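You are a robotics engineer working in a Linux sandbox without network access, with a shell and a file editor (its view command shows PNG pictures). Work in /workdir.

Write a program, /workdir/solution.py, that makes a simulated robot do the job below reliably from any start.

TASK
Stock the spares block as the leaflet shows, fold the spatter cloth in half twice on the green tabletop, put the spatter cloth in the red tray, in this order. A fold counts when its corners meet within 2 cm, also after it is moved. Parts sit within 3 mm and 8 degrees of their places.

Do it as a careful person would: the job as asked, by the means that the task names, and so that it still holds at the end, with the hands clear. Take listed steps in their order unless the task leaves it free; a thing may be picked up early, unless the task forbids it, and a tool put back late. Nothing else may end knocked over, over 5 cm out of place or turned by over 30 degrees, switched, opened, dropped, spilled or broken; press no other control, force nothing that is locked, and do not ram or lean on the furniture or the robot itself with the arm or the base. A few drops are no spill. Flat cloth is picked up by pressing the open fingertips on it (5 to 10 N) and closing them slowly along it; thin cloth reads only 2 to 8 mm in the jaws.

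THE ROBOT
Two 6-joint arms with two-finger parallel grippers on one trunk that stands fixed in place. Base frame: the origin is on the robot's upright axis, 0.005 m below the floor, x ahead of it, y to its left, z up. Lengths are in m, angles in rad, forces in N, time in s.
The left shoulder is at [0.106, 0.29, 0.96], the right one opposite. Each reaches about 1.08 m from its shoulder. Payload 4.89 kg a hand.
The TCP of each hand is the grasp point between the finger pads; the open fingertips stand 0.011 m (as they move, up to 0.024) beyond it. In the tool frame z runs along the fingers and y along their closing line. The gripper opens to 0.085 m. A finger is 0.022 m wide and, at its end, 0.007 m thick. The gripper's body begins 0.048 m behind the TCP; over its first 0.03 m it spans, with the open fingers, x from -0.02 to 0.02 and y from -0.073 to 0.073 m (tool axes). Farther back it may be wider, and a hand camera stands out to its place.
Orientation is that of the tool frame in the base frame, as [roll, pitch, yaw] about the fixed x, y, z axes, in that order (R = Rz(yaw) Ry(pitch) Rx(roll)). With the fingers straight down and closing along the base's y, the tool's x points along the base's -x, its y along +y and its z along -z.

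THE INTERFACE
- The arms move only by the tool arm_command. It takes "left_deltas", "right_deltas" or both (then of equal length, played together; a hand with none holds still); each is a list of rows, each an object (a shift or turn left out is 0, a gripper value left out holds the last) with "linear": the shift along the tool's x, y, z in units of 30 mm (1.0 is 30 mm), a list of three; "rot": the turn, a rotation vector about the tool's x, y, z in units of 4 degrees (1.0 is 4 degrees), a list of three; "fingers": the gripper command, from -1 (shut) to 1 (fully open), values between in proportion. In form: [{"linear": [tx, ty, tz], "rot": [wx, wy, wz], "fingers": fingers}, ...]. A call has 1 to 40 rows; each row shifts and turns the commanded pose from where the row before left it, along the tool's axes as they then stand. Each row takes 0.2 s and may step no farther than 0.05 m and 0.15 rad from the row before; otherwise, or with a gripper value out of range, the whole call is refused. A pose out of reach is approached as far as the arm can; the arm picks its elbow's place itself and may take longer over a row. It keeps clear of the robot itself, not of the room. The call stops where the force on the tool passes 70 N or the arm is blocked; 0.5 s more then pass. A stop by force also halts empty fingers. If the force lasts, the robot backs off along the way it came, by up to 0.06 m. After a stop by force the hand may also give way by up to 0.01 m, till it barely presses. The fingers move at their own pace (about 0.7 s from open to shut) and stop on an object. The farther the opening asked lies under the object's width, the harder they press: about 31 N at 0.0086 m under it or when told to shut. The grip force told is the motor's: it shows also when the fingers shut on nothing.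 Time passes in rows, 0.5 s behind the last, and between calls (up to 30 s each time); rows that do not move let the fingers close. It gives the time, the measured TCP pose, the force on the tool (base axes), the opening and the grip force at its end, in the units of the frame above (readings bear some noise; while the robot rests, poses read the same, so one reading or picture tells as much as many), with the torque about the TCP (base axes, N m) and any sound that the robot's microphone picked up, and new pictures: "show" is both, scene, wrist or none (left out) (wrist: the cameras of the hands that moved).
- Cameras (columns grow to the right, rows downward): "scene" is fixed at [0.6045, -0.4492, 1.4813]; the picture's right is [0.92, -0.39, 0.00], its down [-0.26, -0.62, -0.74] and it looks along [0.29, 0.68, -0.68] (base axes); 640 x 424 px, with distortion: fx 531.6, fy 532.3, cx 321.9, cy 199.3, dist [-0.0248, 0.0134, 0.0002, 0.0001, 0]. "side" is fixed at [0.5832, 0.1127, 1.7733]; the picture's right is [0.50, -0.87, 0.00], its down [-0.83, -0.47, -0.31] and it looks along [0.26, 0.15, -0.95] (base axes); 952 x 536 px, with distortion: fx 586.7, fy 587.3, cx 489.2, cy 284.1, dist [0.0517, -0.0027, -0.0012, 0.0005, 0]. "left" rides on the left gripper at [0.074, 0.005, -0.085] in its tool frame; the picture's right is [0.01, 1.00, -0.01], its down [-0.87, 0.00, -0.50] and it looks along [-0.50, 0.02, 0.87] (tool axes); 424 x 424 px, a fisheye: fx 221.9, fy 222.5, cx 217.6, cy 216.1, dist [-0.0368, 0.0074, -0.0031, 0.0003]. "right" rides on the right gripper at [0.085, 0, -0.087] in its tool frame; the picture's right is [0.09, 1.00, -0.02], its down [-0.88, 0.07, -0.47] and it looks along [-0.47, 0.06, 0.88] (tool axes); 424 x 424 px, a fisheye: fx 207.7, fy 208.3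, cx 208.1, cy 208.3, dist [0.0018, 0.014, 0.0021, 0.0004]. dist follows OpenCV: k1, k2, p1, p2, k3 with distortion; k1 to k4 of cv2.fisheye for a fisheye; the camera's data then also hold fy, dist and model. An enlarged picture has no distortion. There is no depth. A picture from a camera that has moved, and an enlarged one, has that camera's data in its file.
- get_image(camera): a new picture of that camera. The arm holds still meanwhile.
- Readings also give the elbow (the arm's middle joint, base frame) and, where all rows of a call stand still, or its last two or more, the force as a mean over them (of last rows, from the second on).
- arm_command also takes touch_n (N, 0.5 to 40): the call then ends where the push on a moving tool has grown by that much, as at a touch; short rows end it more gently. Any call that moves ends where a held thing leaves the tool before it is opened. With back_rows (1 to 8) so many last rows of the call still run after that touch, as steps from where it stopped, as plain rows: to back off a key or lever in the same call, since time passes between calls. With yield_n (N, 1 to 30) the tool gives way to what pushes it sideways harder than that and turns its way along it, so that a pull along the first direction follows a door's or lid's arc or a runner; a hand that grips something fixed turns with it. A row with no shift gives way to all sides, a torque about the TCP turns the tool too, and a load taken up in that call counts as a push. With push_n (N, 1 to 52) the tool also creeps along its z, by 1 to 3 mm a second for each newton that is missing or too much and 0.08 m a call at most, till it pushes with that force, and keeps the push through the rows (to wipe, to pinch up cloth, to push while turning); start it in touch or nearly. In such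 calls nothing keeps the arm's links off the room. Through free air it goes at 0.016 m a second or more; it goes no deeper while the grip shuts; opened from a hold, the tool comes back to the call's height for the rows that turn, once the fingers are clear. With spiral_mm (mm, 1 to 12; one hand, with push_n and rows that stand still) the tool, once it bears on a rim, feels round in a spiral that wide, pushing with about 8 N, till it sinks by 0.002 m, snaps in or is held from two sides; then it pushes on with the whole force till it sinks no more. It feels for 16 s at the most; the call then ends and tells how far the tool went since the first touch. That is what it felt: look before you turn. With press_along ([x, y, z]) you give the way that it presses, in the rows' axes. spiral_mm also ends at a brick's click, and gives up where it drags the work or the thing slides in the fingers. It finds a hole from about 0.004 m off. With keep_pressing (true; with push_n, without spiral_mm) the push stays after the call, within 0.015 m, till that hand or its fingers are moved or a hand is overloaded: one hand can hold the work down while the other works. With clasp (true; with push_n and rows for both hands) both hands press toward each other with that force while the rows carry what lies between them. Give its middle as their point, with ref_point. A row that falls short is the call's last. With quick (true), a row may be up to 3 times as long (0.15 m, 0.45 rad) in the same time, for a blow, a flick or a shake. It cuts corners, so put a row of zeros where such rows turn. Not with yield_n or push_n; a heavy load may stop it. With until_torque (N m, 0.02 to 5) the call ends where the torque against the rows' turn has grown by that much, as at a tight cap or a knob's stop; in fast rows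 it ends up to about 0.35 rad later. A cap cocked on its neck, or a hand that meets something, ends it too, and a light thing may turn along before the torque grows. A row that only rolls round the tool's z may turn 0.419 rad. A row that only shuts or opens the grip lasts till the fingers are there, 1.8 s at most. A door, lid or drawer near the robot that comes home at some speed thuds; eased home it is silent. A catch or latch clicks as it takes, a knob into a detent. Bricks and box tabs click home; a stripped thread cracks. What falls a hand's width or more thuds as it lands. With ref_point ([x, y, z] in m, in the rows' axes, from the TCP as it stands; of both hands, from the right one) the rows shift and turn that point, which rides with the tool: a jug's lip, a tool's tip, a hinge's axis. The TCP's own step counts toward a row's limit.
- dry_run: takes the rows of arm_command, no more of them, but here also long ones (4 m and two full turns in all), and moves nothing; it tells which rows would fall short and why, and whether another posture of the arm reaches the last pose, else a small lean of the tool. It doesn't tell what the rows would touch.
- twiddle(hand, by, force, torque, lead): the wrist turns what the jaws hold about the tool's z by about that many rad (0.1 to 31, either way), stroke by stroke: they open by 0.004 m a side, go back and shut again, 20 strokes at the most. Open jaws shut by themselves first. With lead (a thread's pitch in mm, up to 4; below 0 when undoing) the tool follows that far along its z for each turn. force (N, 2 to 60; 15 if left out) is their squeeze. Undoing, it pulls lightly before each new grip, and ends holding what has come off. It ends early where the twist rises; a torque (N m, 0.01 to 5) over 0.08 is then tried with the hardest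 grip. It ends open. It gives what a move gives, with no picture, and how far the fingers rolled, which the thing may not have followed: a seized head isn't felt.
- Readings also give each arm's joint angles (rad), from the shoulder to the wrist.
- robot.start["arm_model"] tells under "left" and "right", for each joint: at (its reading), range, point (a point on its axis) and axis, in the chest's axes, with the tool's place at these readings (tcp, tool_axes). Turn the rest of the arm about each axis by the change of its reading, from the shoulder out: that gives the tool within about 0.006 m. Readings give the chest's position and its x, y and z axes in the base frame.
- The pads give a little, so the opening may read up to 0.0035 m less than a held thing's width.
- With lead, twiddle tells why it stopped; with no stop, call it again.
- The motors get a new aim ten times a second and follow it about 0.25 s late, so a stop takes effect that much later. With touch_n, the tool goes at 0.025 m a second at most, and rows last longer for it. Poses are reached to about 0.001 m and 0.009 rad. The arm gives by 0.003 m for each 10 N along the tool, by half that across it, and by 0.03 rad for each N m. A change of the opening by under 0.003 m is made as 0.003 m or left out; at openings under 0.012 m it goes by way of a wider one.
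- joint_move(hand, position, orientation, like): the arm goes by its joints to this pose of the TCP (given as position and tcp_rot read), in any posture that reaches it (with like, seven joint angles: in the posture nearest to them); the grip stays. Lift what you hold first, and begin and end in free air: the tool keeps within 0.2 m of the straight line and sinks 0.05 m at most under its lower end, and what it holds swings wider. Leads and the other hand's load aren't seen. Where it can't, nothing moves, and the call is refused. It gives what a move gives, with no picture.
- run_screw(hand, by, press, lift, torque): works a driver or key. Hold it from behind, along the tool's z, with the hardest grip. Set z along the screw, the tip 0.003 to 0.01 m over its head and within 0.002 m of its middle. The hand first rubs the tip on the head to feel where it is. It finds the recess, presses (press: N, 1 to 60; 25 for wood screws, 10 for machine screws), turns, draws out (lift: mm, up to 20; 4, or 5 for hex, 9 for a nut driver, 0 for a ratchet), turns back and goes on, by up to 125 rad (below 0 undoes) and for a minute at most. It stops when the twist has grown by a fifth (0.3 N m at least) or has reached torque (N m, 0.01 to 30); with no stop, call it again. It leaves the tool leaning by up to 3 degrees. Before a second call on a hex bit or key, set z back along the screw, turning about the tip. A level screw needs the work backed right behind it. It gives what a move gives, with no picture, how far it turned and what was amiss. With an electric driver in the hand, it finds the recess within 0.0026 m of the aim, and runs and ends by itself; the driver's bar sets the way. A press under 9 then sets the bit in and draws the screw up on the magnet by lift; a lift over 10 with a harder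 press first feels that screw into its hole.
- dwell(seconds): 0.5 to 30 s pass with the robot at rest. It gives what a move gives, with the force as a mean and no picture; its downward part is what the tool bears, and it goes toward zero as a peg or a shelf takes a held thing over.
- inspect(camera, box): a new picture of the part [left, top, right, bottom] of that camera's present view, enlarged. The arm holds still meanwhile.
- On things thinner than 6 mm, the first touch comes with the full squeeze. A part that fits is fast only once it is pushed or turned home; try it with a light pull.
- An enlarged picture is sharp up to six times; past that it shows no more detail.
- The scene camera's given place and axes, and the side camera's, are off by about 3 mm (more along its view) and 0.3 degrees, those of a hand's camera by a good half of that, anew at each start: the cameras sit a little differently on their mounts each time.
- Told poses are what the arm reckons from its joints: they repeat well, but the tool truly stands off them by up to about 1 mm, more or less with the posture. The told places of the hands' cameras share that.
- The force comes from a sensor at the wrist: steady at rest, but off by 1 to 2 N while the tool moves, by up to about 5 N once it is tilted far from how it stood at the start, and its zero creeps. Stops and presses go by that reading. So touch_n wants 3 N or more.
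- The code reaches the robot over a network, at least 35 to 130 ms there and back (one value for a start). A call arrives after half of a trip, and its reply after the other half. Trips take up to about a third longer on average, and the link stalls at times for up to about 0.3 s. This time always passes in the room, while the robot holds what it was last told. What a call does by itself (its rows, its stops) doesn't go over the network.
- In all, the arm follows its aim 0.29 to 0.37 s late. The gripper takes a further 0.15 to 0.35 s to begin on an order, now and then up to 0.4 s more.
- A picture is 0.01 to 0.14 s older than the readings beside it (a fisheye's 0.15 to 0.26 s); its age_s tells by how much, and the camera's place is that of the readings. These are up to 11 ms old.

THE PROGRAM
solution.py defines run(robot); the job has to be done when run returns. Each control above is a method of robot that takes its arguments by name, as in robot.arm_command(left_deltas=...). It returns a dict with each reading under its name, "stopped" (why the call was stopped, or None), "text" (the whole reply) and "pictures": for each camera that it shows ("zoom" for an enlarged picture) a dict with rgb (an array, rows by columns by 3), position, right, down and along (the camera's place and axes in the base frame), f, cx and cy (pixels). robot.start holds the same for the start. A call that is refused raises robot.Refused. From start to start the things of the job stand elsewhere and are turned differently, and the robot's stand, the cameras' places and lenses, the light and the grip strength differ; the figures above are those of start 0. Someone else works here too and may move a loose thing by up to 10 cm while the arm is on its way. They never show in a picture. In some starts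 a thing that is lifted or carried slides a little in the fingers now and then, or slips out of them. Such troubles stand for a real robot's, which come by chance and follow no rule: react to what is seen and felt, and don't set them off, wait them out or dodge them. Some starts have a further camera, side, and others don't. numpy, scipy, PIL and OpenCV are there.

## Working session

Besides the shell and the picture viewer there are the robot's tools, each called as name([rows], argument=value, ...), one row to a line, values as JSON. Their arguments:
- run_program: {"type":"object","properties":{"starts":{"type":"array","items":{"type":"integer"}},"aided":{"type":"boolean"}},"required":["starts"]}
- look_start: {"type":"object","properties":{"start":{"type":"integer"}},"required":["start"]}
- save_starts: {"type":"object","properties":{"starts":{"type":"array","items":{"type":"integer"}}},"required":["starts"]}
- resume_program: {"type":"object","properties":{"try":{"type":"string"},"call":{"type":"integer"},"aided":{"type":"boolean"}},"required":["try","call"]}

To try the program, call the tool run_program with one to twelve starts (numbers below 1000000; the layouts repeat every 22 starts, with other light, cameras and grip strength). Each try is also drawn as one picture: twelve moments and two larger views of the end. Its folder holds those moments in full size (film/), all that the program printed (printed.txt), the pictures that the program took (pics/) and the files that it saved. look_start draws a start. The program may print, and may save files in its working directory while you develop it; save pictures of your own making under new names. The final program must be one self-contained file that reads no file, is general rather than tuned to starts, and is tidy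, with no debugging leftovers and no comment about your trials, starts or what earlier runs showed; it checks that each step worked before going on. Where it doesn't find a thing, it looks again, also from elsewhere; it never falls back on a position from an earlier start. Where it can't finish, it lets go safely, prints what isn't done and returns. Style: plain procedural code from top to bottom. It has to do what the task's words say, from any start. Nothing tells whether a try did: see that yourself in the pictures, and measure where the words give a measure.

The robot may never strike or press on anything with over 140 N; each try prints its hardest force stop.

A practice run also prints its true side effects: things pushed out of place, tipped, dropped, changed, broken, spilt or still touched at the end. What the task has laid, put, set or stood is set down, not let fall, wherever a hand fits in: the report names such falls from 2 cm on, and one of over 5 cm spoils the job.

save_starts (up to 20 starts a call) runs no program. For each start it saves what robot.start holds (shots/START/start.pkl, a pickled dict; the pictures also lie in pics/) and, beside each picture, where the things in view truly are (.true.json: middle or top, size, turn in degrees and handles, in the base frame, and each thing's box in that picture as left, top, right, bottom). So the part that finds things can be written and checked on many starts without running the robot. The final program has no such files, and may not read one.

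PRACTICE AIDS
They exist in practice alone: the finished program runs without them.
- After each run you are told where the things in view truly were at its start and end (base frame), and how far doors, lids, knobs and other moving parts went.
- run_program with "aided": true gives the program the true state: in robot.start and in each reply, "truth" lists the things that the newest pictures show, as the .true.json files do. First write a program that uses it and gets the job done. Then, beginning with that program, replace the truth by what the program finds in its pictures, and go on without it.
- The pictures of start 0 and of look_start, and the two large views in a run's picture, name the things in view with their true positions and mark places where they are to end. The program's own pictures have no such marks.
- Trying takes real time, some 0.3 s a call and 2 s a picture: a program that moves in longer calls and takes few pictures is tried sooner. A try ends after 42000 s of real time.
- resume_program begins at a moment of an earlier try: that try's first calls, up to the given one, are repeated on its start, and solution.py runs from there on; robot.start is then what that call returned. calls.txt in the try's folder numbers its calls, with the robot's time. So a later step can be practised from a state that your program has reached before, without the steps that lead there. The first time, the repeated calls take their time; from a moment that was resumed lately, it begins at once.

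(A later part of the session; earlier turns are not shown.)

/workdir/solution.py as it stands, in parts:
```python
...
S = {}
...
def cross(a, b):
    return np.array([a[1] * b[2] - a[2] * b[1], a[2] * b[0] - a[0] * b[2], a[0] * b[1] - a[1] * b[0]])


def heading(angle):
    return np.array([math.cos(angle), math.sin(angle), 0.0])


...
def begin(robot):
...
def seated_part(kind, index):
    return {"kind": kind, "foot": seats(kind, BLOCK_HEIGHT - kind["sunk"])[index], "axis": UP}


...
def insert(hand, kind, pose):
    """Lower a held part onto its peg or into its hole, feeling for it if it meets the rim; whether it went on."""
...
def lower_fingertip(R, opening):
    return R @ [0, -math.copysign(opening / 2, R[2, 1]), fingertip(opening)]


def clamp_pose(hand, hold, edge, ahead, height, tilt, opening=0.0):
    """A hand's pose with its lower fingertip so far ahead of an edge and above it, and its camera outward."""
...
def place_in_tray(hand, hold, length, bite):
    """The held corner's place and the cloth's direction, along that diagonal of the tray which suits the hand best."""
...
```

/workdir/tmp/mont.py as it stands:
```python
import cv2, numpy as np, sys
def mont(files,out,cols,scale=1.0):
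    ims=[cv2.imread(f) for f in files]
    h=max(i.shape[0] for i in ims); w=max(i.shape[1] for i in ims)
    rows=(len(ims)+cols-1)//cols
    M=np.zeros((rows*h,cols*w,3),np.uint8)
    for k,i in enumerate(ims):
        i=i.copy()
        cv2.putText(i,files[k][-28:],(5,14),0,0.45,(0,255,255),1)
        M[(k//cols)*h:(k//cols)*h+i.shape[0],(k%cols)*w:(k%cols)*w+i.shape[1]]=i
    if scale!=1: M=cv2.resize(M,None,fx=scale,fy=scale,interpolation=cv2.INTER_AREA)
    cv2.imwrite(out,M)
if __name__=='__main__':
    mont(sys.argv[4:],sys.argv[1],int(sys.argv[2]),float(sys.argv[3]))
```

run_program(starts=[192,193,194,195,196,197,198,199,200,201,202])

```text
start 192: the program ran to its end; ended at 571 s after 249 calls; force stops 0; side effects: none; picture: runs/080_start192/film.png
truly, at the start (base frame, m): spares block middle [0.74, 0.445, 0.756], turned -80.0 degrees; gas nozzle middle [0.694, 0.599, 0.759], turned 132.0 degrees; contact tip middle [0.632, 0.348, 0.739], turned 108.0 degrees; gas nozzle middle [0.637, 0.388, 0.759], turned 160.0 degrees; contact tip middle [0.678, 0.291, 0.739], turned 105.0 degrees; gas nozzle middle [0.612, 0.255, 0.759], turned -161.0 degrees; contact tip middle [0.818, 0.295, 0.739], turned 73.0 degrees; gas nozzle middle [0.644, 0.514, 0.759], turned -138.0 degrees; contact tip middle [0.746, 0.287, 0.739], turned 85.0 degrees; spatter cloth middle [0.855, 0.124, 0.735], its own corners [[0.706, 0.261, 0.734], [0.711, -0.018, 0.735], [1.004, 0.003, 0.734], [0.996, 0.247, 0.734]], 97% lying open; green tabletop top [0.922, -0.259, 0.733], turned -91.0 degrees; red tray top [0.927, 0.425, 0.737], turned -87.0 degrees; blue work t-shirt middle [0.739, -0.287, 0.756], its own corners (two of the hem, then the upper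 outer ends) [[0.815, -0.09, 0.735], [0.737, -0.229, 0.735], [0.854, -0.322, 0.746], [0.816, -0.161, 0.749]], the middle of its top edge [0.752, -0.449, 0.774], 23% lying open
truly, at the end (base frame, m): spares block middle [0.74, 0.445, 0.756], turned -80.0 degrees; gas nozzle middle [0.764, 0.429, 0.782], turned 146.0 degrees; contact tip middle [0.709, 0.502, 0.767], turned 92.0 degrees; gas nozzle middle [0.757, 0.469, 0.782], turned -112.0 degrees; contact tip middle [0.716, 0.462, 0.767], turned 75.0 degrees; gas nozzle middle [0.749, 0.509, 0.782], turned -68.0 degrees; contact tip middle [0.73, 0.381, 0.767], turned 120.0 degrees; gas nozzle middle [0.771, 0.389, 0.782], turned -142.0 degrees; contact tip middle [0.723, 0.422, 0.767], turned 45.0 degrees; spatter cloth middle [0.922, 0.411, 0.741], its own corners [[0.855, 0.352, 0.74], [0.856, 0.353, 0.741], [0.86, 0.356, 0.744], [0.856, 0.355, 0.738]], 26% lying open; green tabletop top [0.922, -0.259, 0.733], turned -91.0 degrees; red tray top [0.927, 0.425, 0.737], turned -87.0 degrees

start 193: the program ran to its end; ended at 527 s after 247 calls; force stops 0; side effects: none; picture: runs/080_start193/film.png
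truly, at the start (base frame, m): spares block middle [0.799, 0.39, 0.761], turned -99.0 degrees; gas nozzle middle [0.689, 0.375, 0.763], turned 46.0 degrees; contact tip middle [0.697, 0.318, 0.745], turned 111.0 degrees; gas nozzle middle [0.685, 0.497, 0.763], turned -178.0 degrees; contact tip middle [0.705, 0.25, 0.745], turned 76.0 degrees; gas nozzle middle [0.727, 0.402, 0.763], turned 118.0 degrees; contact tip middle [0.798, 0.281, 0.745], turned 85.0 degrees; gas nozzle middle [0.657, 0.259, 0.763], turned 125.0 degrees; contact tip middle [0.773, 0.243, 0.745], turned 99.0 degrees; spatter cloth middle [0.793, 0.066, 0.741], its own corners [[0.654, 0.213, 0.74], [0.639, -0.065, 0.741], [0.932, -0.064, 0.74], [0.941, 0.178, 0.74]], 96% lying open; green tabletop top [0.932, -0.325, 0.739], turned -94.0 degrees; red tray top [0.975, 0.35, 0.743], turned -104.0 degrees; oil can middle [0.483, 0.69, 0.832], turned 125.0 degrees; jig star knob middle [0.448, 0.827, 0.752], turned 178.0 degrees; flanged bronze bush middle [0.63, 0.814, 0.752], turned 37.0 degrees; blue work t-shirt middle [0.747, -0.341, 0.762], its own corners (two of the hem, then the upper outer ends) [[0.836, -0.149, 0.74], [0.749, -0.283, 0.74], [0.859, -0.383, 0.751], [0.832, -0.221, 0.755]], the middle of its top edge [0.75, -0.504, 0.78], 23% lying open
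truly, at the end (base frame, m): spares block middle [0.799, 0.39, 0.761], turned -99.0 degrees; gas nozzle middle [0.822, 0.406, 0.786], turned 102.0 degrees; contact tip middle [0.776, 0.373, 0.771], turned 120.0 degrees; gas nozzle middle [0.816, 0.367, 0.786], turned -171.0 degrees; contact tip middle [0.77, 0.335, 0.771], turned 120.0 degrees; gas nozzle middle [0.829, 0.445, 0.786], turned 164.0 degrees; contact tip middle [0.79, 0.451, 0.771], turned 121.0 degrees; gas nozzle middle [0.81, 0.328, 0.786], turned -161.0 degrees; contact tip middle [0.783, 0.413, 0.771], turned 120.0 degrees; spatter cloth middle [0.97, 0.337, 0.747], its own corners [[0.887, 0.298, 0.746], [0.896, 0.301, 0.748], [0.899, 0.303, 0.75], [0.889, 0.298, 0.744]], 27% lying open; green tabletop top [0.932, -0.325, 0.739], turned -94.0 degrees; red tray top [0.975, 0.35, 0.743], turned -104.0 degrees; oil can middle [0.483, 0.69, 0.832], turned 125.0 degrees

start 194: the program ran to its end; ended at 539 s after 248 calls; force stops 0; side effects: none; picture: runs/080_start194/film.png
truly, at the start (base frame, m): spares block middle [0.798, 0.404, 0.77], turned -107.0 degrees; gas nozzle middle [0.738, 0.516, 0.772], turned 54.0 degrees; contact tip middle [0.75, 0.26, 0.752], turned 79.0 degrees; gas nozzle middle [0.717, 0.438, 0.772], turned 152.0 degrees; contact tip middle [0.701, 0.223, 0.752], turned 79.0 degrees; gas nozzle middle [0.672, 0.19, 0.772], turned 72.0 degrees; contact tip middle [0.827, 0.277, 0.752], turned 89.0 degrees; gas nozzle middle [0.696, 0.332, 0.772], turned -40.0 degrees; contact tip middle [0.811, 0.245, 0.752], turned 88.0 degrees; spatter cloth middle [0.813, 0.035, 0.747], its own corners [[0.689, 0.194, 0.747], [0.648, -0.081, 0.748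], [0.94, -0.108, 0.747], [0.972, 0.134, 0.747]], 98% lying open; green tabletop top [0.935, -0.363, 0.746], turned -96.0 degrees; red tray top [1.009, 0.325, 0.75], turned -96.0 degrees; degreaser spray bottle middle [0.522, 0.685, 0.858], turned 150.0 degrees
truly, at the end (base frame, m): spares block middle [0.798, 0.404, 0.77], turned -107.0 degrees; gas nozzle middle [0.812, 0.379, 0.796], turned 38.0 degrees; contact tip middle [0.771, 0.39, 0.781], turned 74.0 degrees; gas nozzle middle [0.824, 0.419, 0.796], turned -162.0 degrees; contact tip middle [0.759, 0.35, 0.781], turned 118.0 degrees; gas nozzle middle [0.8, 0.336, 0.796], turned 147.0 degrees; contact tip middle [0.796, 0.472, 0.781], turned 135.0 degrees; gas nozzle middle [0.836, 0.46, 0.796], turned 35.0 degrees; contact tip middle [0.784, 0.431, 0.781], turned 121.0 degrees; spatter cloth middle [0.969, 0.29, 0.76], its own corners [[0.972, 0.203, 0.783], [0.955, 0.219, 0.789], [0.954, 0.23, 0.787], [0.991, 0.206, 0.783]], 25% lying open; green tabletop top [0.935, -0.363, 0.746], turned -96.0 degrees; red tray top [1.009, 0.325, 0.75], turned -96.0 degrees; degreaser spray bottle middle [0.522, 0.685, 0.858], turned 150.0 degrees
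Stopped: the cloth lies on the tray's rim. Not done: fold the spatter cloth twice and put it in the red tray.

start 195: the program ran to its end; ended at 530 s after 245 calls; force stops 0; side effects: none; picture: runs/080_start195/film.png
truly, at the start (base frame, m): spares block middle [0.733, 0.531, 0.758], turned -79.0 degrees; gas nozzle middle [0.587, 0.34, 0.761], turned 126.0 degrees; contact tip middle [0.639, 0.408, 0.741], turned 134.0 degrees; gas nozzle middle [0.631, 0.586, 0.761], turned 137.0 degrees; contact tip middle [0.667, 0.354, 0.741], turned 106.0 degrees; gas nozzle middle [0.588, 0.614, 0.761], turned 72.0 degrees; contact tip middle [0.798, 0.389, 0.741], turned 110.0 degrees; gas nozzle middle [0.615, 0.537, 0.761], turned -164.0 degrees; contact tip middle [0.739, 0.359, 0.741], turned 96.0 degrees; spatter cloth middle [0.826, 0.189, 0.737], its own corners [[0.661, 0.305, 0.736], [0.701, 0.029, 0.738], [0.989, 0.087, 0.736], [0.95, 0.329, 0.736]], 97% lying open; green tabletop top [0.991, -0.169, 0.736], turned -83.0 degrees; red tray top [0.934, 0.495, 0.739], turned -81.0 degrees; short steel tube middle [0.527, 0.792, 0.796], turned 128.0 degrees; water bottle middle [0.777, 0.808, 0.871], turned -52.0 degrees; blue work t-shirt middle [0.813, -0.221, 0.758], its own corners (two of the hem, then the upper outer ends) [[0.863, -0.016, 0.737], [0.804, -0.164, 0.737], [0.932, -0.24, 0.748], [0.873, -0.087, 0.752]], the middle of its top edge [0.848, -0.38, 0.776], 23% lying open
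truly, at the end (base frame, m): spares block middle [0.733, 0.531, 0.758], turned -79.0 degrees; gas nozzle middle [0.748, 0.555, 0.784], turned -147.0 degrees; contact tip middle [0.717, 0.508, 0.769], turned 57.0 degrees; gas nozzle middle [0.764, 0.476, 0.784], turned 90.0 degrees; contact tip middle [0.709, 0.547, 0.769], turned 101.0 degrees; gas nozzle middle [0.756, 0.515, 0.784], turned 68.0 degrees; contact tip middle [0.725, 0.468, 0.769], turned 55.0 degrees; gas nozzle middle [0.741, 0.594, 0.784], turned -123.0 degrees; contact tip middle [0.702, 0.587, 0.769], turned 133.0 degrees; spatter cloth middle [0.924, 0.502, 0.743], its own corners [[0.853, 0.556, 0.742], [0.857, 0.555, 0.744], [0.859, 0.555, 0.745], [0.854, 0.552, 0.74]], 26% lying open; green tabletop top [0.991, -0.169, 0.736], turned -83.0 degrees; red tray top [0.934, 0.495, 0.739], turned -81.0 degrees

start 196: the program ran to its end; ended at 539 s after 244 calls; force stops 0; side effects: none; picture: runs/080_start196/film.png
truly, at the start (base frame, m): spares block middle [0.898, -0.146, 0.767], turned -116.0 degrees; gas nozzle middle [0.838, -0.044, 0.769], turned -120.0 degrees; contact tip middle [0.76, -0.191, 0.75], turned 43.0 degrees; gas nozzle middle [0.816, -0.138, 0.769], turned -116.0 degrees; contact tip middle [0.744, -0.296, 0.75], turned 49.0 degrees; gas nozzle middle [0.736, -0.144, 0.769], turned 33.0 degrees; contact tip middle [0.82, -0.242, 0.75], turned 49.0 degrees; gas nozzle middle [0.999, -0.095, 0.769], turned 75.0 degrees; contact tip middle [0.743, -0.239, 0.75], turned 36.0 degrees; spatter cloth middle [0.676, -0.446, 0.746], its own corners [[0.66, -0.245, 0.746], [0.473, -0.451, 0.747], [0.701, -0.636, 0.746], [0.863, -0.451, 0.746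]], 96% lying open; green tabletop top [0.538, -0.833, 0.745], turned -132.0 degrees; red tray top [1.004, -0.313, 0.749], turned -156.0 degrees; water bottle middle [0.847, 0.201, 0.881], turned 61.0 degrees; blue work t-shirt middle [0.382, -0.733, 0.767], its own corners (two of the hem, then the upper outer ends) [[0.57, -0.636, 0.746], [0.419, -0.688, 0.746], [0.445, -0.835, 0.757], [0.523, -0.69, 0.761]], the middle of its top edge [0.284, -0.862, 0.786], 23% lying open
truly, at the end (base frame, m): spares block middle [0.898, -0.146, 0.767], turned -116.0 degrees; gas nozzle middle [0.906, -0.172, 0.791], turned -76.0 degrees; contact tip middle [0.889, -0.121, 0.777], turned 88.0 degrees; gas nozzle middle [0.923, -0.137, 0.791], turned -52.0 degrees; contact tip middle [0.854, -0.19, 0.777], turned 105.0 degrees; gas nozzle middle [0.888, -0.207, 0.791], turned 83.0 degrees; contact tip middle [0.906, -0.085, 0.777], turned -15.0 degrees; gas nozzle middle [0.941, -0.103, 0.791], turned 98.0 degrees; contact tip middle [0.872, -0.155, 0.777], turned 89.0 degrees; spatter cloth middle [0.996, -0.303, 0.754], its own corners [[0.909, -0.279, 0.754], [0.906, -0.281, 0.753], [0.913, -0.281, 0.75], [0.913, -0.28, 0.758]], 26% lying open; green tabletop top [0.538, -0.833, 0.745], turned -132.0 degrees; red tray top [1.004, -0.313, 0.749], turned -156.0 degrees

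start 197: the program ran to its end; ended at 542 s after 248 calls; force stops 0; side effects: none; picture: runs/080_start197/film.png
truly, at the start (base frame, m): spares block middle [0.836, -0.181, 0.755], turned -157.0 degrees; gas nozzle middle [0.841, -0.101, 0.757], turned -178.0 degrees; contact tip middle [0.743, -0.232, 0.738], turned 34.0 degrees; gas nozzle middle [0.699, -0.195, 0.757], turned -89.0 degrees; contact tip middle [0.687, -0.25, 0.738], turned 32.0 degrees; gas nozzle middle [0.903, -0.068, 0.757], turned -58.0 degrees; contact tip middle [0.808, -0.277, 0.738], turned 31.0 degrees; gas nozzle middle [0.992, -0.159, 0.757], turned -89.0 degrees; contact tip middle [0.748, -0.311, 0.738], turned 66.0 degrees; spatter cloth middle [0.721, -0.525, 0.733], its own corners [[0.735, -0.324, 0.733], [0.52, -0.501, 0.734], [0.719, -0.717, 0.733], [0.905, -0.558, 0.733]], 98% lying open; green tabletop top [0.462, -0.828, 0.732], turned -140.0 degrees; red tray top [0.963, -0.398, 0.736], turned -129.0 degrees; blue work t-shirt middle [0.321, -0.707, 0.754], its own corners (two of the hem, then the upper outer ends) [[0.521, -0.637, 0.733], [0.364, -0.668, 0.733], [0.369, -0.817, 0.744], [0.467, -0.684, 0.748]], the middle of its top edge [0.207, -0.822, 0.773], 23% lying open; degreaser spray bottle middle [0.849, 0.18, 0.844], turned -71.0 degrees
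truly, at the end (base frame, m): spares block middle [0.836, -0.181, 0.755], turned -157.0 degrees; gas nozzle middle [0.864, -0.191, 0.78], turned -99.0 degrees; contact tip middle [0.847, -0.154, 0.765], turned 16.0 degrees; gas nozzle middle [0.825, -0.208, 0.78], turned -74.0 degrees; contact tip middle [0.772, -0.186, 0.765], turned 15.0 degrees; gas nozzle middle [0.788, -0.223, 0.78], turned -53.0 degrees; contact tip middle [0.885, -0.138, 0.765], turned 30.0 degrees; gas nozzle middle [0.901, -0.175, 0.78], turned -74.0 degrees; contact tip middle [0.809, -0.17, 0.765], turned 16.0 degrees; spatter cloth middle [0.952, -0.388, 0.741], its own corners [[0.868, -0.41, 0.741], [0.862, -0.414, 0.74], [0.865, -0.412, 0.737], [0.872, -0.405, 0.744]], 26% lying open; green tabletop top [0.462, -0.828, 0.732], turned -140.0 degrees; red tray top [0.963, -0.398, 0.736], turned -129.0 degrees

start 198: the program ran to its end; ended at 538 s after 250 calls; force stops 0; side effects: none; picture: runs/080_start198/film.png
truly, at the start (base frame, m): spares block middle [0.783, 0.428, 0.768], turned -89.0 degrees; gas nozzle middle [0.697, 0.427, 0.77], turned 29.0 degrees; contact tip middle [0.712, 0.316, 0.751], turned 72.0 degrees; gas nozzle middle [0.663, 0.437, 0.77], turned 27.0 degrees; contact tip middle [0.703, 0.269, 0.751], turned 111.0 degrees; gas nozzle middle [0.666, 0.379, 0.77], turned 136.0 degrees; contact tip middle [0.897, 0.223, 0.751], turned 66.0 degrees; gas nozzle middle [0.701, 0.361, 0.77], turned 2.0 degrees; contact tip middle [0.778, 0.238, 0.751], turned 54.0 degrees; spatter cloth middle [0.795, 0.078, 0.746], its own corners [[0.662, 0.23, 0.746], [0.636, -0.047, 0.747], [0.929, -0.059, 0.746], [0.948, 0.185, 0.746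]], 96% lying open; green tabletop top [0.943, -0.329, 0.745], turned -93.0 degrees; red tray top [0.978, 0.371, 0.749], turned -94.0 degrees; black paint tin middle [0.504, 0.686, 0.805], turned 22.0 degrees; blue work t-shirt middle [0.759, -0.35, 0.767], its own corners (two of the hem, then the upper outer ends) [[0.843, -0.156, 0.746], [0.759, -0.292, 0.746], [0.872, -0.389, 0.757], [0.841, -0.228, 0.761]], the middle of its top edge [0.765, -0.512, 0.786], 23% lying open
truly, at the end (base frame, m): spares block middle [0.783, 0.428, 0.768], turned -89.0 degrees; gas nozzle middle [0.802, 0.491, 0.794], turned -46.0 degrees; contact tip middle [0.764, 0.366, 0.779], turned 77.0 degrees; gas nozzle middle [0.803, 0.449, 0.794], turned 108.0 degrees; contact tip middle [0.762, 0.448, 0.779], turned 150.0 degrees; gas nozzle middle [0.804, 0.407, 0.794], turned 165.0 degrees; contact tip middle [0.762, 0.407, 0.779], turned 75.0 degrees; gas nozzle middle [0.805, 0.367, 0.794], turned 2.0 degrees; contact tip middle [0.761, 0.49, 0.779], turned 150.0 degrees; spatter cloth middle [0.941, 0.372, 0.756], its own corners [[0.978, 0.29, 0.761], [0.974, 0.294, 0.761], [0.973, 0.299, 0.764], [0.986, 0.292, 0.75]], 26% lying open; green tabletop top [0.943, -0.329, 0.745], turned -93.0 degrees; red tray top [0.978, 0.371, 0.749], turned -94.0 degrees; black paint tin middle [0.504, 0.686, 0.805], turned 22.0 degrees
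Stopped: the cloth lies on the tray's rim. Not done: fold the spatter cloth twice and put it in the red tray.

start 199: the program ran to its end; ended at 574 s after 250 calls; force stops 0; side effects: none; picture: runs/080_start199/film.png
truly, at the start (base frame, m): spares block middle [0.92, 0.103, 0.768], turned 63.0 degrees; gas nozzle middle [0.85, -0.041, 0.771], turned -51.0 degrees; contact tip middle [0.79, -0.091, 0.75], turned 45.0 degrees; gas nozzle middle [0.801, -0.019, 0.771], turned 28.0 degrees; contact tip middle [0.754, -0.117, 0.75], turned 52.0 degrees; gas nozzle middle [0.665, -0.146, 0.771], turned -169.0 degrees; contact tip middle [0.852, -0.124, 0.75], turned 57.0 degrees; gas nozzle middle [0.918, -0.035, 0.771], turned 39.0 degrees; contact tip middle [0.832, -0.168, 0.75], turned 55.0 degrees; spatter cloth middle [0.768, -0.36, 0.746], its own corners [[0.753, -0.158, 0.745], [0.566, -0.365, 0.746], [0.794, -0.549, 0.745], [0.955, -0.365, 0.745]], 97% lying open; green tabletop top [0.611, -0.714, 0.744], turned -129.0 degrees; red tray top [1.023, -0.206, 0.748], turned -134.0 degrees; black paint tin middle [0.797, 0.347, 0.805], turned 136.0 degrees; blue work t-shirt middle [0.45, -0.623, 0.767], its own corners (two of the hem, then the upper outer ends) [[0.631, -0.516, 0.745], [0.484, -0.577, 0.745], [0.518, -0.722, 0.756], [0.587, -0.572, 0.76]], the middle of its top edge [0.359, -0.759, 0.785], 23% lying open; short steel tube middle [1.017, 0.241, 0.804], turned -87.0 degrees; round frame foot middle [0.791, 0.562, 0.763], turned 2.0 degrees
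truly, at the end (base frame, m): spares block middle [0.92, 0.103, 0.768], turned 63.0 degrees; gas nozzle middle [0.93, 0.17, 0.795], turned 23.0 degrees; contact tip middle [0.968, 0.15, 0.779], turned 136.0 degrees; gas nozzle middle [0.891, 0.094, 0.795], turned 102.0 degrees; contact tip middle [0.929, 0.074, 0.779], turned 90.0 degrees; gas nozzle middle [0.871, 0.055, 0.795], turned -81.0 degrees; contact tip middle [0.948, 0.112, 0.779], turned 90.0 degrees; gas nozzle middle [0.91, 0.132, 0.795], turned 142.0 degrees; contact tip middle [0.909, 0.035, 0.779], turned 59.0 degrees; spatter cloth middle [1.011, -0.202, 0.753], its own corners [[0.923, -0.215, 0.753], [0.923, -0.215, 0.751], [0.926, -0.213, 0.749], [0.926, -0.214, 0.754]], 25% lying open; green tabletop top [0.611, -0.714, 0.744], turned -129.0 degrees; red tray top [1.023, -0.206, 0.748], turned -134.0 degrees; blue work t-shirt middle [0.45, -0.623, 0.767], its own corners (two of the hem, then the upper outer ends) [[0.631, -0.516, 0.745], [0.484, -0.577, 0.745], [0.518, -0.722, 0.756], [0.587, -0.572, 0.76]], the middle of its top edge [0.359, -0.759, 0.785], 23% lying open

start 200: the program ran to its end; ended at 536 s after 245 calls; force stops 0; side effects: none; picture: runs/080_start200/film.png
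truly, at the start (base frame, m): spares block middle [0.831, -0.123, 0.756], turned -128.0 degrees; gas nozzle middle [0.589, -0.283, 0.759], turned -60.0 degrees; contact tip middle [0.715, -0.18, 0.739], turned 61.0 degrees; gas nozzle middle [0.776, -0.064, 0.759], turned -110.0 degrees; contact tip middle [0.688, -0.205, 0.739], turned 43.0 degrees; gas nozzle middle [0.828, -0.01, 0.759], turned 2.0 degrees; contact tip middle [0.762, -0.225, 0.739], turned 40.0 degrees; gas nozzle middle [0.734, -0.132, 0.759], turned 159.0 degrees; contact tip middle [0.752, -0.295, 0.739], turned 43.0 degrees; spatter cloth middle [0.696, -0.425, 0.735], its own corners [[0.673, -0.226, 0.734], [0.494, -0.437, 0.736], [0.729, -0.614, 0.734], [0.883, -0.421, 0.734]], 97% lying open; green tabletop top [0.562, -0.831, 0.734], turned -128.0 degrees; red tray top [0.971, -0.263, 0.738], turned -135.0 degrees; short steel tube middle [0.713, 0.196, 0.794], turned -109.0 degrees; blue work t-shirt middle [0.399, -0.742, 0.756], its own corners (two of the hem, then the upper outer ends) [[0.579, -0.632, 0.735], [0.433, -0.695, 0.735], [0.469, -0.839, 0.746], [0.536, -0.689, 0.75]], the middle of its top edge [0.311, -0.879, 0.774], 23% lying open; water bottle middle [0.911, 0.138, 0.869], turned 82.0 degrees
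truly, at the end (base frame, m): spares block middle [0.831, -0.123, 0.756], turned -128.0 degrees; gas nozzle middle [0.808, -0.185, 0.782], turned -23.0 degrees; contact tip middle [0.827, -0.095, 0.767], turned 49.0 degrees; gas nozzle middle [0.834, -0.153, 0.782], turned -51.0 degrees; contact tip middle [0.777, -0.159, 0.767], turned 49.0 degrees; gas nozzle middle [0.86, -0.12, 0.782], turned 65.0 degrees; contact tip middle [0.852, -0.062, 0.767], turned 30.0 degrees; gas nozzle middle [0.884, -0.087, 0.782], turned -140.0 degrees; contact tip middle [0.802, -0.126, 0.767], turned 105.0 degrees; spatter cloth middle [0.959, -0.261, 0.741], its own corners [[0.869, -0.267, 0.742], [0.868, -0.255, 0.741], [0.873, -0.26, 0.738], [0.875, -0.265, 0.743]], 26% lying open; green tabletop top [0.562, -0.831, 0.734], turned -128.0 degrees; red tray top [0.971, -0.263, 0.738], turned -135.0 degrees; round frame foot middle [0.667, 0.486, 0.753], turned 18.0 degrees

start 201: the program ran to its end; ended at 538 s after 247 calls; force stops 0; side effects: none; picture: runs/080_start201/film.png
truly, at the start (base frame, m): spares block middle [0.808, 0.37, 0.766], turned -88.0 degrees; gas nozzle middle [0.734, 0.411, 0.769], turned -30.0 degrees; contact tip middle [0.747, 0.266, 0.75], turned 69.0 degrees; gas nozzle middle [0.728, 0.49, 0.769], turned -54.0 degrees; contact tip middle [0.697, 0.226, 0.75], turned 79.0 degrees; gas nozzle middle [0.744, 0.35, 0.769], turned -34.0 degrees; contact tip middle [0.792, 0.183, 0.75], turned 87.0 degrees; gas nozzle middle [0.682, 0.306, 0.769], turned -128.0 degrees; contact tip middle [0.913, 0.191, 0.75], turned 83.0 degrees; spatter cloth middle [0.88, 0.034, 0.745], its own corners [[0.741, 0.181, 0.745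], [0.726, -0.097, 0.746], [1.019, -0.097, 0.745], [1.028, 0.147, 0.745]], 97% lying open; green tabletop top [0.934, -0.369, 0.744], turned -96.0 degrees; red tray top [0.994, 0.322, 0.748], turned -112.0 degrees; water bottle middle [0.57, 0.681, 0.88], turned 150.0 degrees
truly, at the end (base frame, m): spares block middle [0.808, 0.37, 0.766], turned -88.0 degrees; gas nozzle middle [0.829, 0.35, 0.791], turned 68.0 degrees; contact tip middle [0.79, 0.309, 0.777], turned 120.0 degrees; gas nozzle middle [0.826, 0.39, 0.791], turned -23.0 degrees; contact tip middle [0.786, 0.429, 0.777], turned 150.0 degrees; gas nozzle middle [0.829, 0.31, 0.791], turned -32.0 degrees; contact tip middle [0.787, 0.389, 0.777], turned 74.0 degrees; gas nozzle middle [0.825, 0.43, 0.791], turned -38.0 degrees; contact tip middle [0.789, 0.349, 0.777], turned 65.0 degrees; spatter cloth middle [0.99, 0.313, 0.753], its own corners [[0.901, 0.291, 0.755], [0.905, 0.292, 0.757], [0.911, 0.287, 0.759], [0.909, 0.292, 0.749]], 26% lying open; green tabletop top [0.934, -0.369, 0.744], turned -96.0 degrees; red tray top [0.994, 0.322, 0.748], turned -112.0 degrees; water bottle middle [0.57, 0.681, 0.88], turned 150.0 degrees

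start 202: the program ran to its end; ended at 560 s after 248 calls; force stops 0; side effects: none; picture: runs/080_start202/film.png
truly, at the start (base frame, m): spares block middle [0.802, 0.411, 0.761], turned -108.0 degrees; gas nozzle middle [0.691, 0.477, 0.764], turned -157.0 degrees; contact tip middle [0.685, 0.263, 0.743], turned 88.0 degrees; gas nozzle middle [0.735, 0.471, 0.764], turned 104.0 degrees; contact tip middle [0.803, 0.188, 0.743], turned 88.0 degrees; gas nozzle middle [0.693, 0.332, 0.764], turned 106.0 degrees; contact tip middle [0.823, 0.262, 0.743], turned 90.0 degrees; gas nozzle middle [0.673, 0.359, 0.764], turned -139.0 degrees; contact tip middle [0.734, 0.227, 0.743], turned 83.0 degrees; spatter cloth middle [0.855, 0.032, 0.739], its own corners [[0.718, 0.18, 0.738], [0.7, -0.098, 0.74], [0.993, -0.101, 0.738], [1.005, 0.14, 0.738]], 97% lying open; green tabletop top [0.924, -0.36, 0.738], turned -95.0 degrees; red tray top [0.995, 0.284, 0.741], turned -102.0 degrees
truly, at the end (base frame, m): spares block middle [0.802, 0.411, 0.761], turned -108.0 degrees; gas nozzle middle [0.802, 0.344, 0.788], turned -175.0 degrees; contact tip middle [0.763, 0.357, 0.772], turned 59.0 degrees; gas nozzle middle [0.841, 0.465, 0.788], turned 83.0 degrees; contact tip middle [0.775, 0.397, 0.772], turned 89.0 degrees; gas nozzle middle [0.828, 0.425, 0.788], turned -143.0 degrees; contact tip middle [0.801, 0.477, 0.772], turned 135.0 degrees; gas nozzle middle [0.815, 0.384, 0.788], turned -80.0 degrees; contact tip middle [0.788, 0.437, 0.772], turned 120.0 degrees; spatter cloth middle [0.959, 0.249, 0.753], its own corners [[0.946, 0.172, 0.785], [0.941, 0.183, 0.782], [0.939, 0.185, 0.782], [0.96, 0.167, 0.78]], 25%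 lying open; green tabletop top [0.924, -0.36, 0.738], turned -95.0 degrees; red tray top [0.995, 0.284, 0.741], turned -102.0 degrees
Stopped: the cloth lies on the tray's rim. Not done: fold the spatter cloth twice and put it in the red tray.
```

View /workdir/runs/080_start194/film.png

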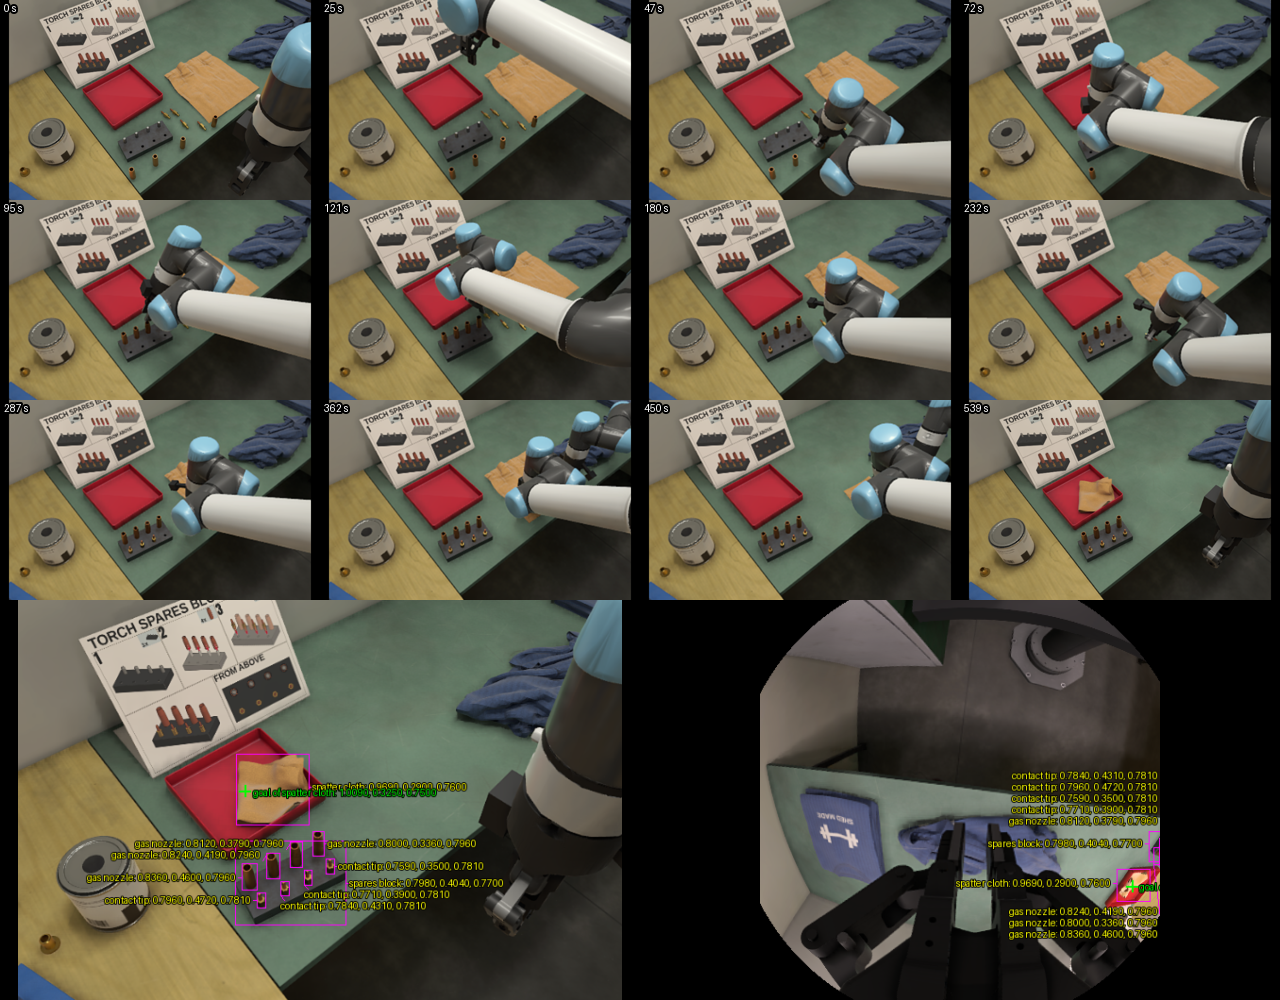

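```bash
cd /workdir && for s in 194 198 202; do echo == $s; tail -22 runs/080_start$s/calls.txt | cut -c1-200; done; ls runs/080_start194/pics | tail -5
```

```text
== 194
227 487.8 s arm_command
228 489.1 s arm_command
229 493.8 s arm_command
230 493.9 s get_image
231 497.2 s arm_command
232 499.4 s arm_command
233 501.3 s arm_command
234 504.4 s arm_command
235 506.9 s arm_command
236 511.0 s arm_command
237 514.1 s arm_command
238 514.2 s get_image
239 519.8 s arm_command
240 522.3 s arm_command
241 525.8 s arm_command
242 528.0 s arm_command
243 530.9 s arm_command
244 533.2 s arm_command
245 533.2 s get_image
246 534.9 s arm_command
247 534.9 s get_image
248 538.6 s arm_command
== 198
229 479.7 s arm_command
230 488.5 s arm_command
231 489.6 s arm_command
232 490.9 s arm_command
233 495.7 s arm_command
234 495.7 s get_image
235 499.2 s arm_command
236 501.3 s arm_command
237 503.2 s arm_command
238 506.4 s arm_command
239 508.9 s arm_command
240 513.0 s arm_command
241 516.1 s arm_command
242 516.2 s get_image
243 521.6 s arm_command
244 524.1 s arm_command
245 527.7 s arm_command
246 529.2 s arm_command
247 532.0 s arm_command
248 534.3 s arm_command
249 534.4 s get_image
250 538.3 s arm_command
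== 202
227 508.2 s arm_command
228 509.6 s arm_command
229 514.6 s arm_command
230 514.7 s get_image
231 518.2 s arm_command
232 520.4 s arm_command
233 522.4 s arm_command
234 525.6 s arm_command
235 528.2 s arm_command
236 532.2 s arm_command
237 535.2 s arm_command
238 535.3 s get_image
239 540.8 s arm_command
240 543.4 s arm_command
241 547.0 s arm_command
242 548.6 s arm_command
243 551.6 s arm_command
244 554.0 s arm_command
245 554.1 s get_image
246 555.8 s arm_command
247 556.0 s get_image
248 559.6 s arm_command
281_left.png
289_left.json
289_left.png
291_left.json
291_left.png
```

```bash
cd /workdir && for s in 194 198 202; do ls runs/080_start$s/pics/*.png | tail -3; done; python tmp/mont.py tmp/m.png 3 1.0 $(for s in 194 198 202; do ls runs/080_start$s/pics/*.png | tail -3; done); diff tmp/src_073/g_cloth.py src/g_cloth.py
```

```text
runs/080_start194/pics/281_left.png
runs/080_start194/pics/289_left.png
runs/080_start194/pics/291_left.png
runs/080_start198/pics/277_left.png
runs/080_start198/pics/285_left.png
runs/080_start198/pics/293_left.png
runs/080_start202/pics/281_left.png
runs/080_start202/pics/288_left.png
runs/080_start202/pics/290_left.png
76c76,81
<     return max(poses, key=lambda pose: min(clearance(pose, 0.022, balls), 0.002) if reaches(hand, *pose, 0.03) else -1)
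---
> 
>     def merit(pose):
>         if reaches(hand, *pose, 0.03):
>             return min(clearance(pose, 0.022, balls), 0.002)
>         return min(posture(hand, *pose)[0], 0.01) - 1
>     return drawn_in(hand, *max(poses, key=merit))
185,187c190,193
<     """Lead the hands along a path of (ahead, height, lean) from an edge; whether they still hold the cloth."""
<     reply = move_together({hand: [clamp_pose(hand, hold, edge, *point) for point in path] for hand in hold}, **options)
<     return not reply["stopped"] and holding_cloth(hold)
---
>     """Lead the hands along a path of (ahead, height, lean) from an edge; whether they got there with the cloth."""
>     routes = {hand: [clamp_pose(hand, hold, edge, *point) for point in path] for hand in hold}
>     move_together(routes, **options)
>     return all(arrived(hand, route[-1], 0.01) for hand, route in routes.items()) and holding_cloth(hold)
351,355c357,363
<     hang, laid = length - bite, (on_table(0.02, corner @ S["leftward"]), S["inward"], 0)
<     if (carry_cloth(hold, laid, [(-0.02, 0.04, CLAMP_TILT), (0.05, hang, 0.5), (0.05, hang + 0.1, 0.2)], step=0.02)
<             and see_tray(hand, hold, hang + 0.1)):
<         laid = place_in_tray(hand, hold, length, bite)
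<     carry_cloth(hold, laid, [(length - 0.008, hang + height, 0.2) for height in (0.1, 0.02)], step=0.02)
---
>     hang, back = length - bite, (on_table(0.02, corner @ S["leftward"]), S["inward"], 0)
>     way_down = [(length - 0.008, hang + height, 0.2) for height in (0.1, 0.02)]
>     laid = (carry_cloth(hold, back, [(-0.02, 0.04, CLAMP_TILT), (0.05, hang, 0.5), (0.05, hang + 0.1, 0.2)], step=0.02)
>             and see_tray(hand, hold, hang + 0.1) and place_in_tray(hand, hold, length, bite))
>     if not (laid and carry_cloth(hold, laid, way_down, step=0.02)):
>         laid = back
>         carry_cloth(hold, laid, way_down, step=0.02)
```

View /workdir/tmp/m.png

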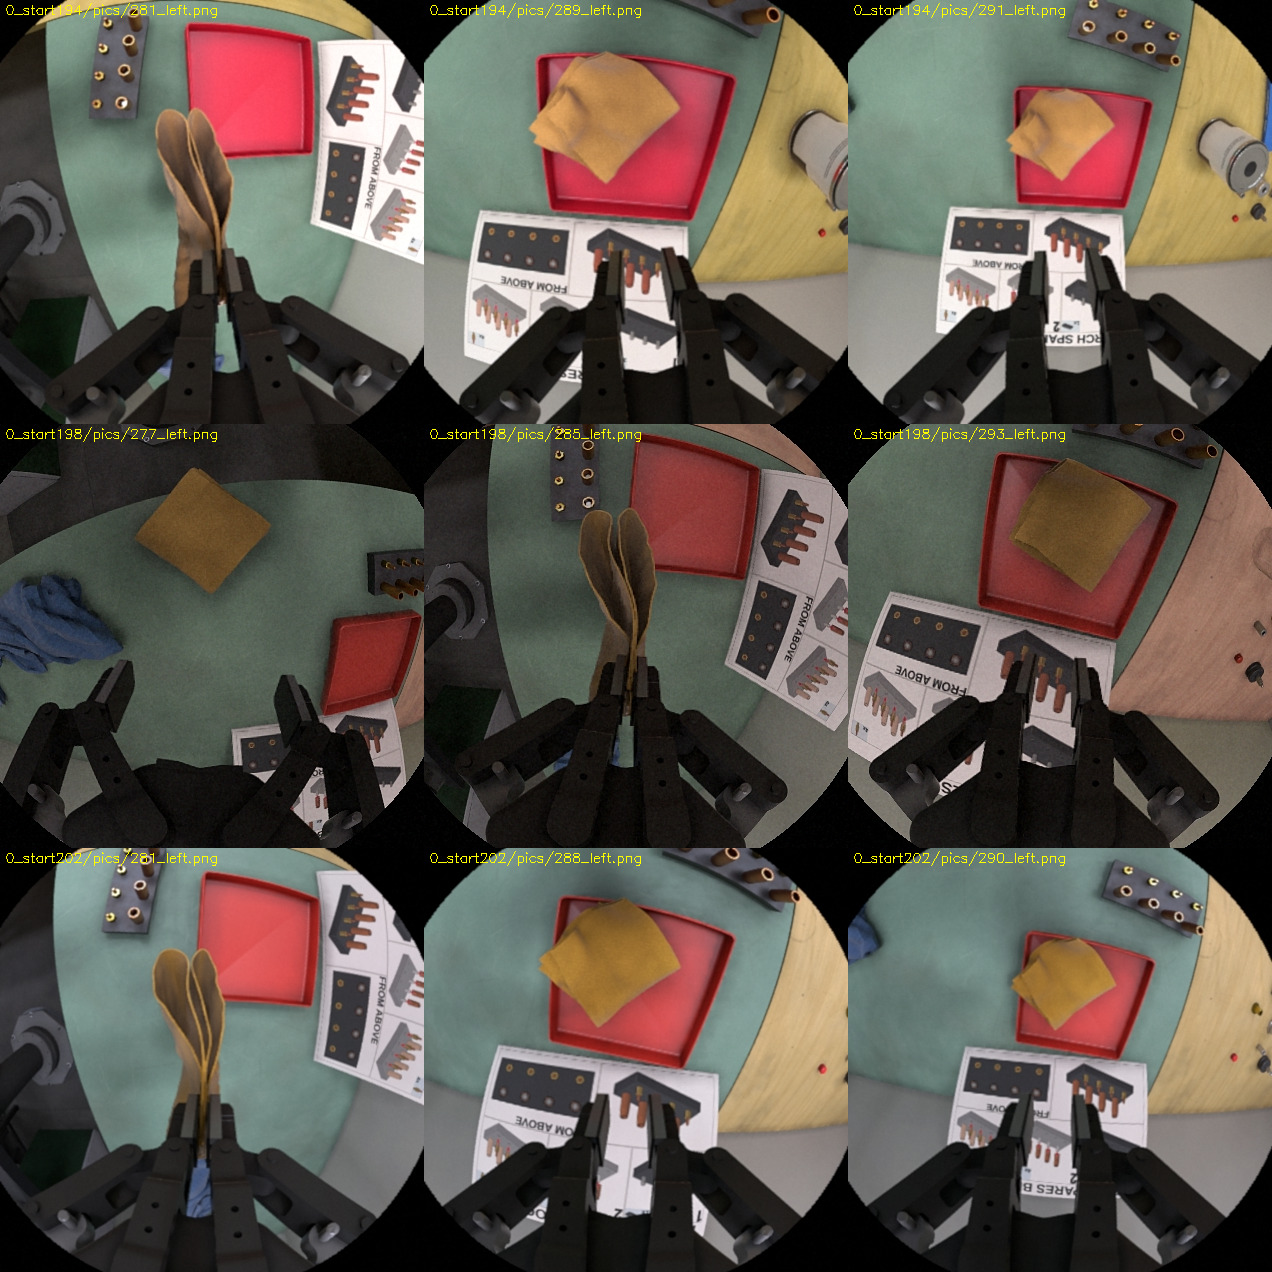

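```bash
cd /workdir && cat > tmp/v1.py <<'EOF'
import sys, pickle, math, importlib.util
import numpy as np
sys.path.insert(0, '/workdir')
def load(path):
    spec = importlib.util.spec_from_file_location('s', path); m = importlib.util.module_from_spec(spec); spec.loader.exec_module(m); return m
import glob
start = pickle.load(open(sorted(glob.glob('/workdir/shots/*/start.pkl'))[0], 'rb'))
class R: pass
R.start = start
np.set_printoptions(precision=3, suppress=True)
cases = {194: ((1.009, .325), -96, (0.798, .404, -107), .746), 198: ((.978, .371), -94, (.783, .428, -89), .745), 202: ((.995, .284), -102, (.802, .411, -108), .738), 201: ((.994,.322), -112, (.808,.37,-88), .744)}
for path in sys.argv[1:]:
    s = load(path); s.begin(R); S = s.S
    for k, (c, yaw, b, top) in cases.items():
        u = s.heading(math.radians(yaw)) * 0.1; v = s.cross(s.UP, u)
        S.update(top=top, block=(b[0], b[1], math.radians(b[2])), tray=np.array([np.array([*c, top]) + u * i + v * j for i, j in ((-1, -1), (1, -1), (1, 1), (-1, 1))]))
        S["seated"] = {(kk["name"], i): s.seated_part(kk, i) for kk in s.KINDS for i in range(4)}
        hold = {"left": (0, 0)}
        laid = s.place_in_tray("left", hold, 0.19, 0.026)
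        p, Rm = s.clamp_pose("left", hold, laid, 0.026, 0.01, 0.45)
        print(path[-12:], k, laid[0], laid[1], 'tip', p + s.lower_fingertip(Rm, 0), 'want', laid[0] + 0.026 * laid[1])
EOF
python tmp/v1.py /workdir/solution.py /workdir/tmp/solution_072.py
```

```text
/solution.py 194 [1.069 0.251 0.75 ] [-0.629  0.777  0.   ] tip [0.936 0.289 0.76 ] want [1.052 0.271 0.75 ]
/solution.py 198 [1.04  0.299 0.749] [-0.656  0.755  0.   ] tip [0.948 0.327 0.759] want [1.023 0.319 0.749]
/solution.py 202 [1.047 0.204 0.742] [-0.545  0.839  0.   ] tip [0.932 0.246 0.752] want [1.033 0.226 0.742]
/solution.py 201 [1.031 0.235 0.748] [-0.391  0.921  0.   ] tip [0.943 0.272 0.758] want [1.021 0.258 0.748]
ution_072.py 194 [0.949 0.399 0.75 ] [ 0.629 -0.777  0.   ] tip [0.966 0.379 0.76 ] want [0.966 0.379 0.75 ]
ution_072.py 198 [0.906 0.309 0.749] [0.755 0.656 0.   ] tip [0.926 0.326 0.759] want [0.926 0.326 0.749]
ution_072.py 202 [0.915 0.232 0.742] [0.839 0.545 0.   ] tip [0.937 0.246 0.752] want [0.937 0.246 0.742]
ution_072.py 201 [0.907 0.285 0.748] [0.921 0.391 0.   ] tip [0.93  0.295 0.758] want [0.93  0.295 0.748]
```

```bash
cd /workdir && ls shots | wc -l && ls shots | tr '\n' ' ' && ls shots/0 shots/0/pics 2>/dev/null | head -30; grep -n "leaning(\|drawn_in(" src/[a-h]_*.py; cat tmp/ed.py
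```

```text
40
0 1 10 11 12 13 14 15 16 17 18 19 2 20 21 22 23 24 25 26 27 28 29 3 30 31 32 33 34 35 36 37 38 39 4 5 6 7 8 9 shots/0:
pics
start.pkl

shots/0/pics:
000_left.json
000_left.png
000_left.true.json
000_right.json
000_right.png
000_right.true.json
000_scene.json
000_scene.png
000_scene.true.json
000_side.json
000_side.png
000_side.true.json
src/c_plan.py:288:def drawn_in(hand, p, R):
src/c_plan.py:301:    return [drawn_in(hand, at_height(p, max(p[2], level)), R) for p, R in (start, pose)] + [pose]
src/g_cloth.py:72:def leaning(hand, pose_at, wanted):
src/g_cloth.py:81:    return drawn_in(hand, *max(poses, key=merit))
src/g_cloth.py:98:    return leaning(hand, pose_at, tilt) if tilt < CLAMP_TILT else pose_at(tilt)
src/g_cloth.py:146:            poses.append(leaning(hand, lambda tilt: tip_pose(point, tool_frame(lean(away, tilt), span), opening), 0))
def sub(f,a,b):
    f='/workdir/src/'+f; s=open(f).read(); assert s.count(a)==1,(f,a,s.count(a)); open(f,'w').write(s.replace(a,b))
```

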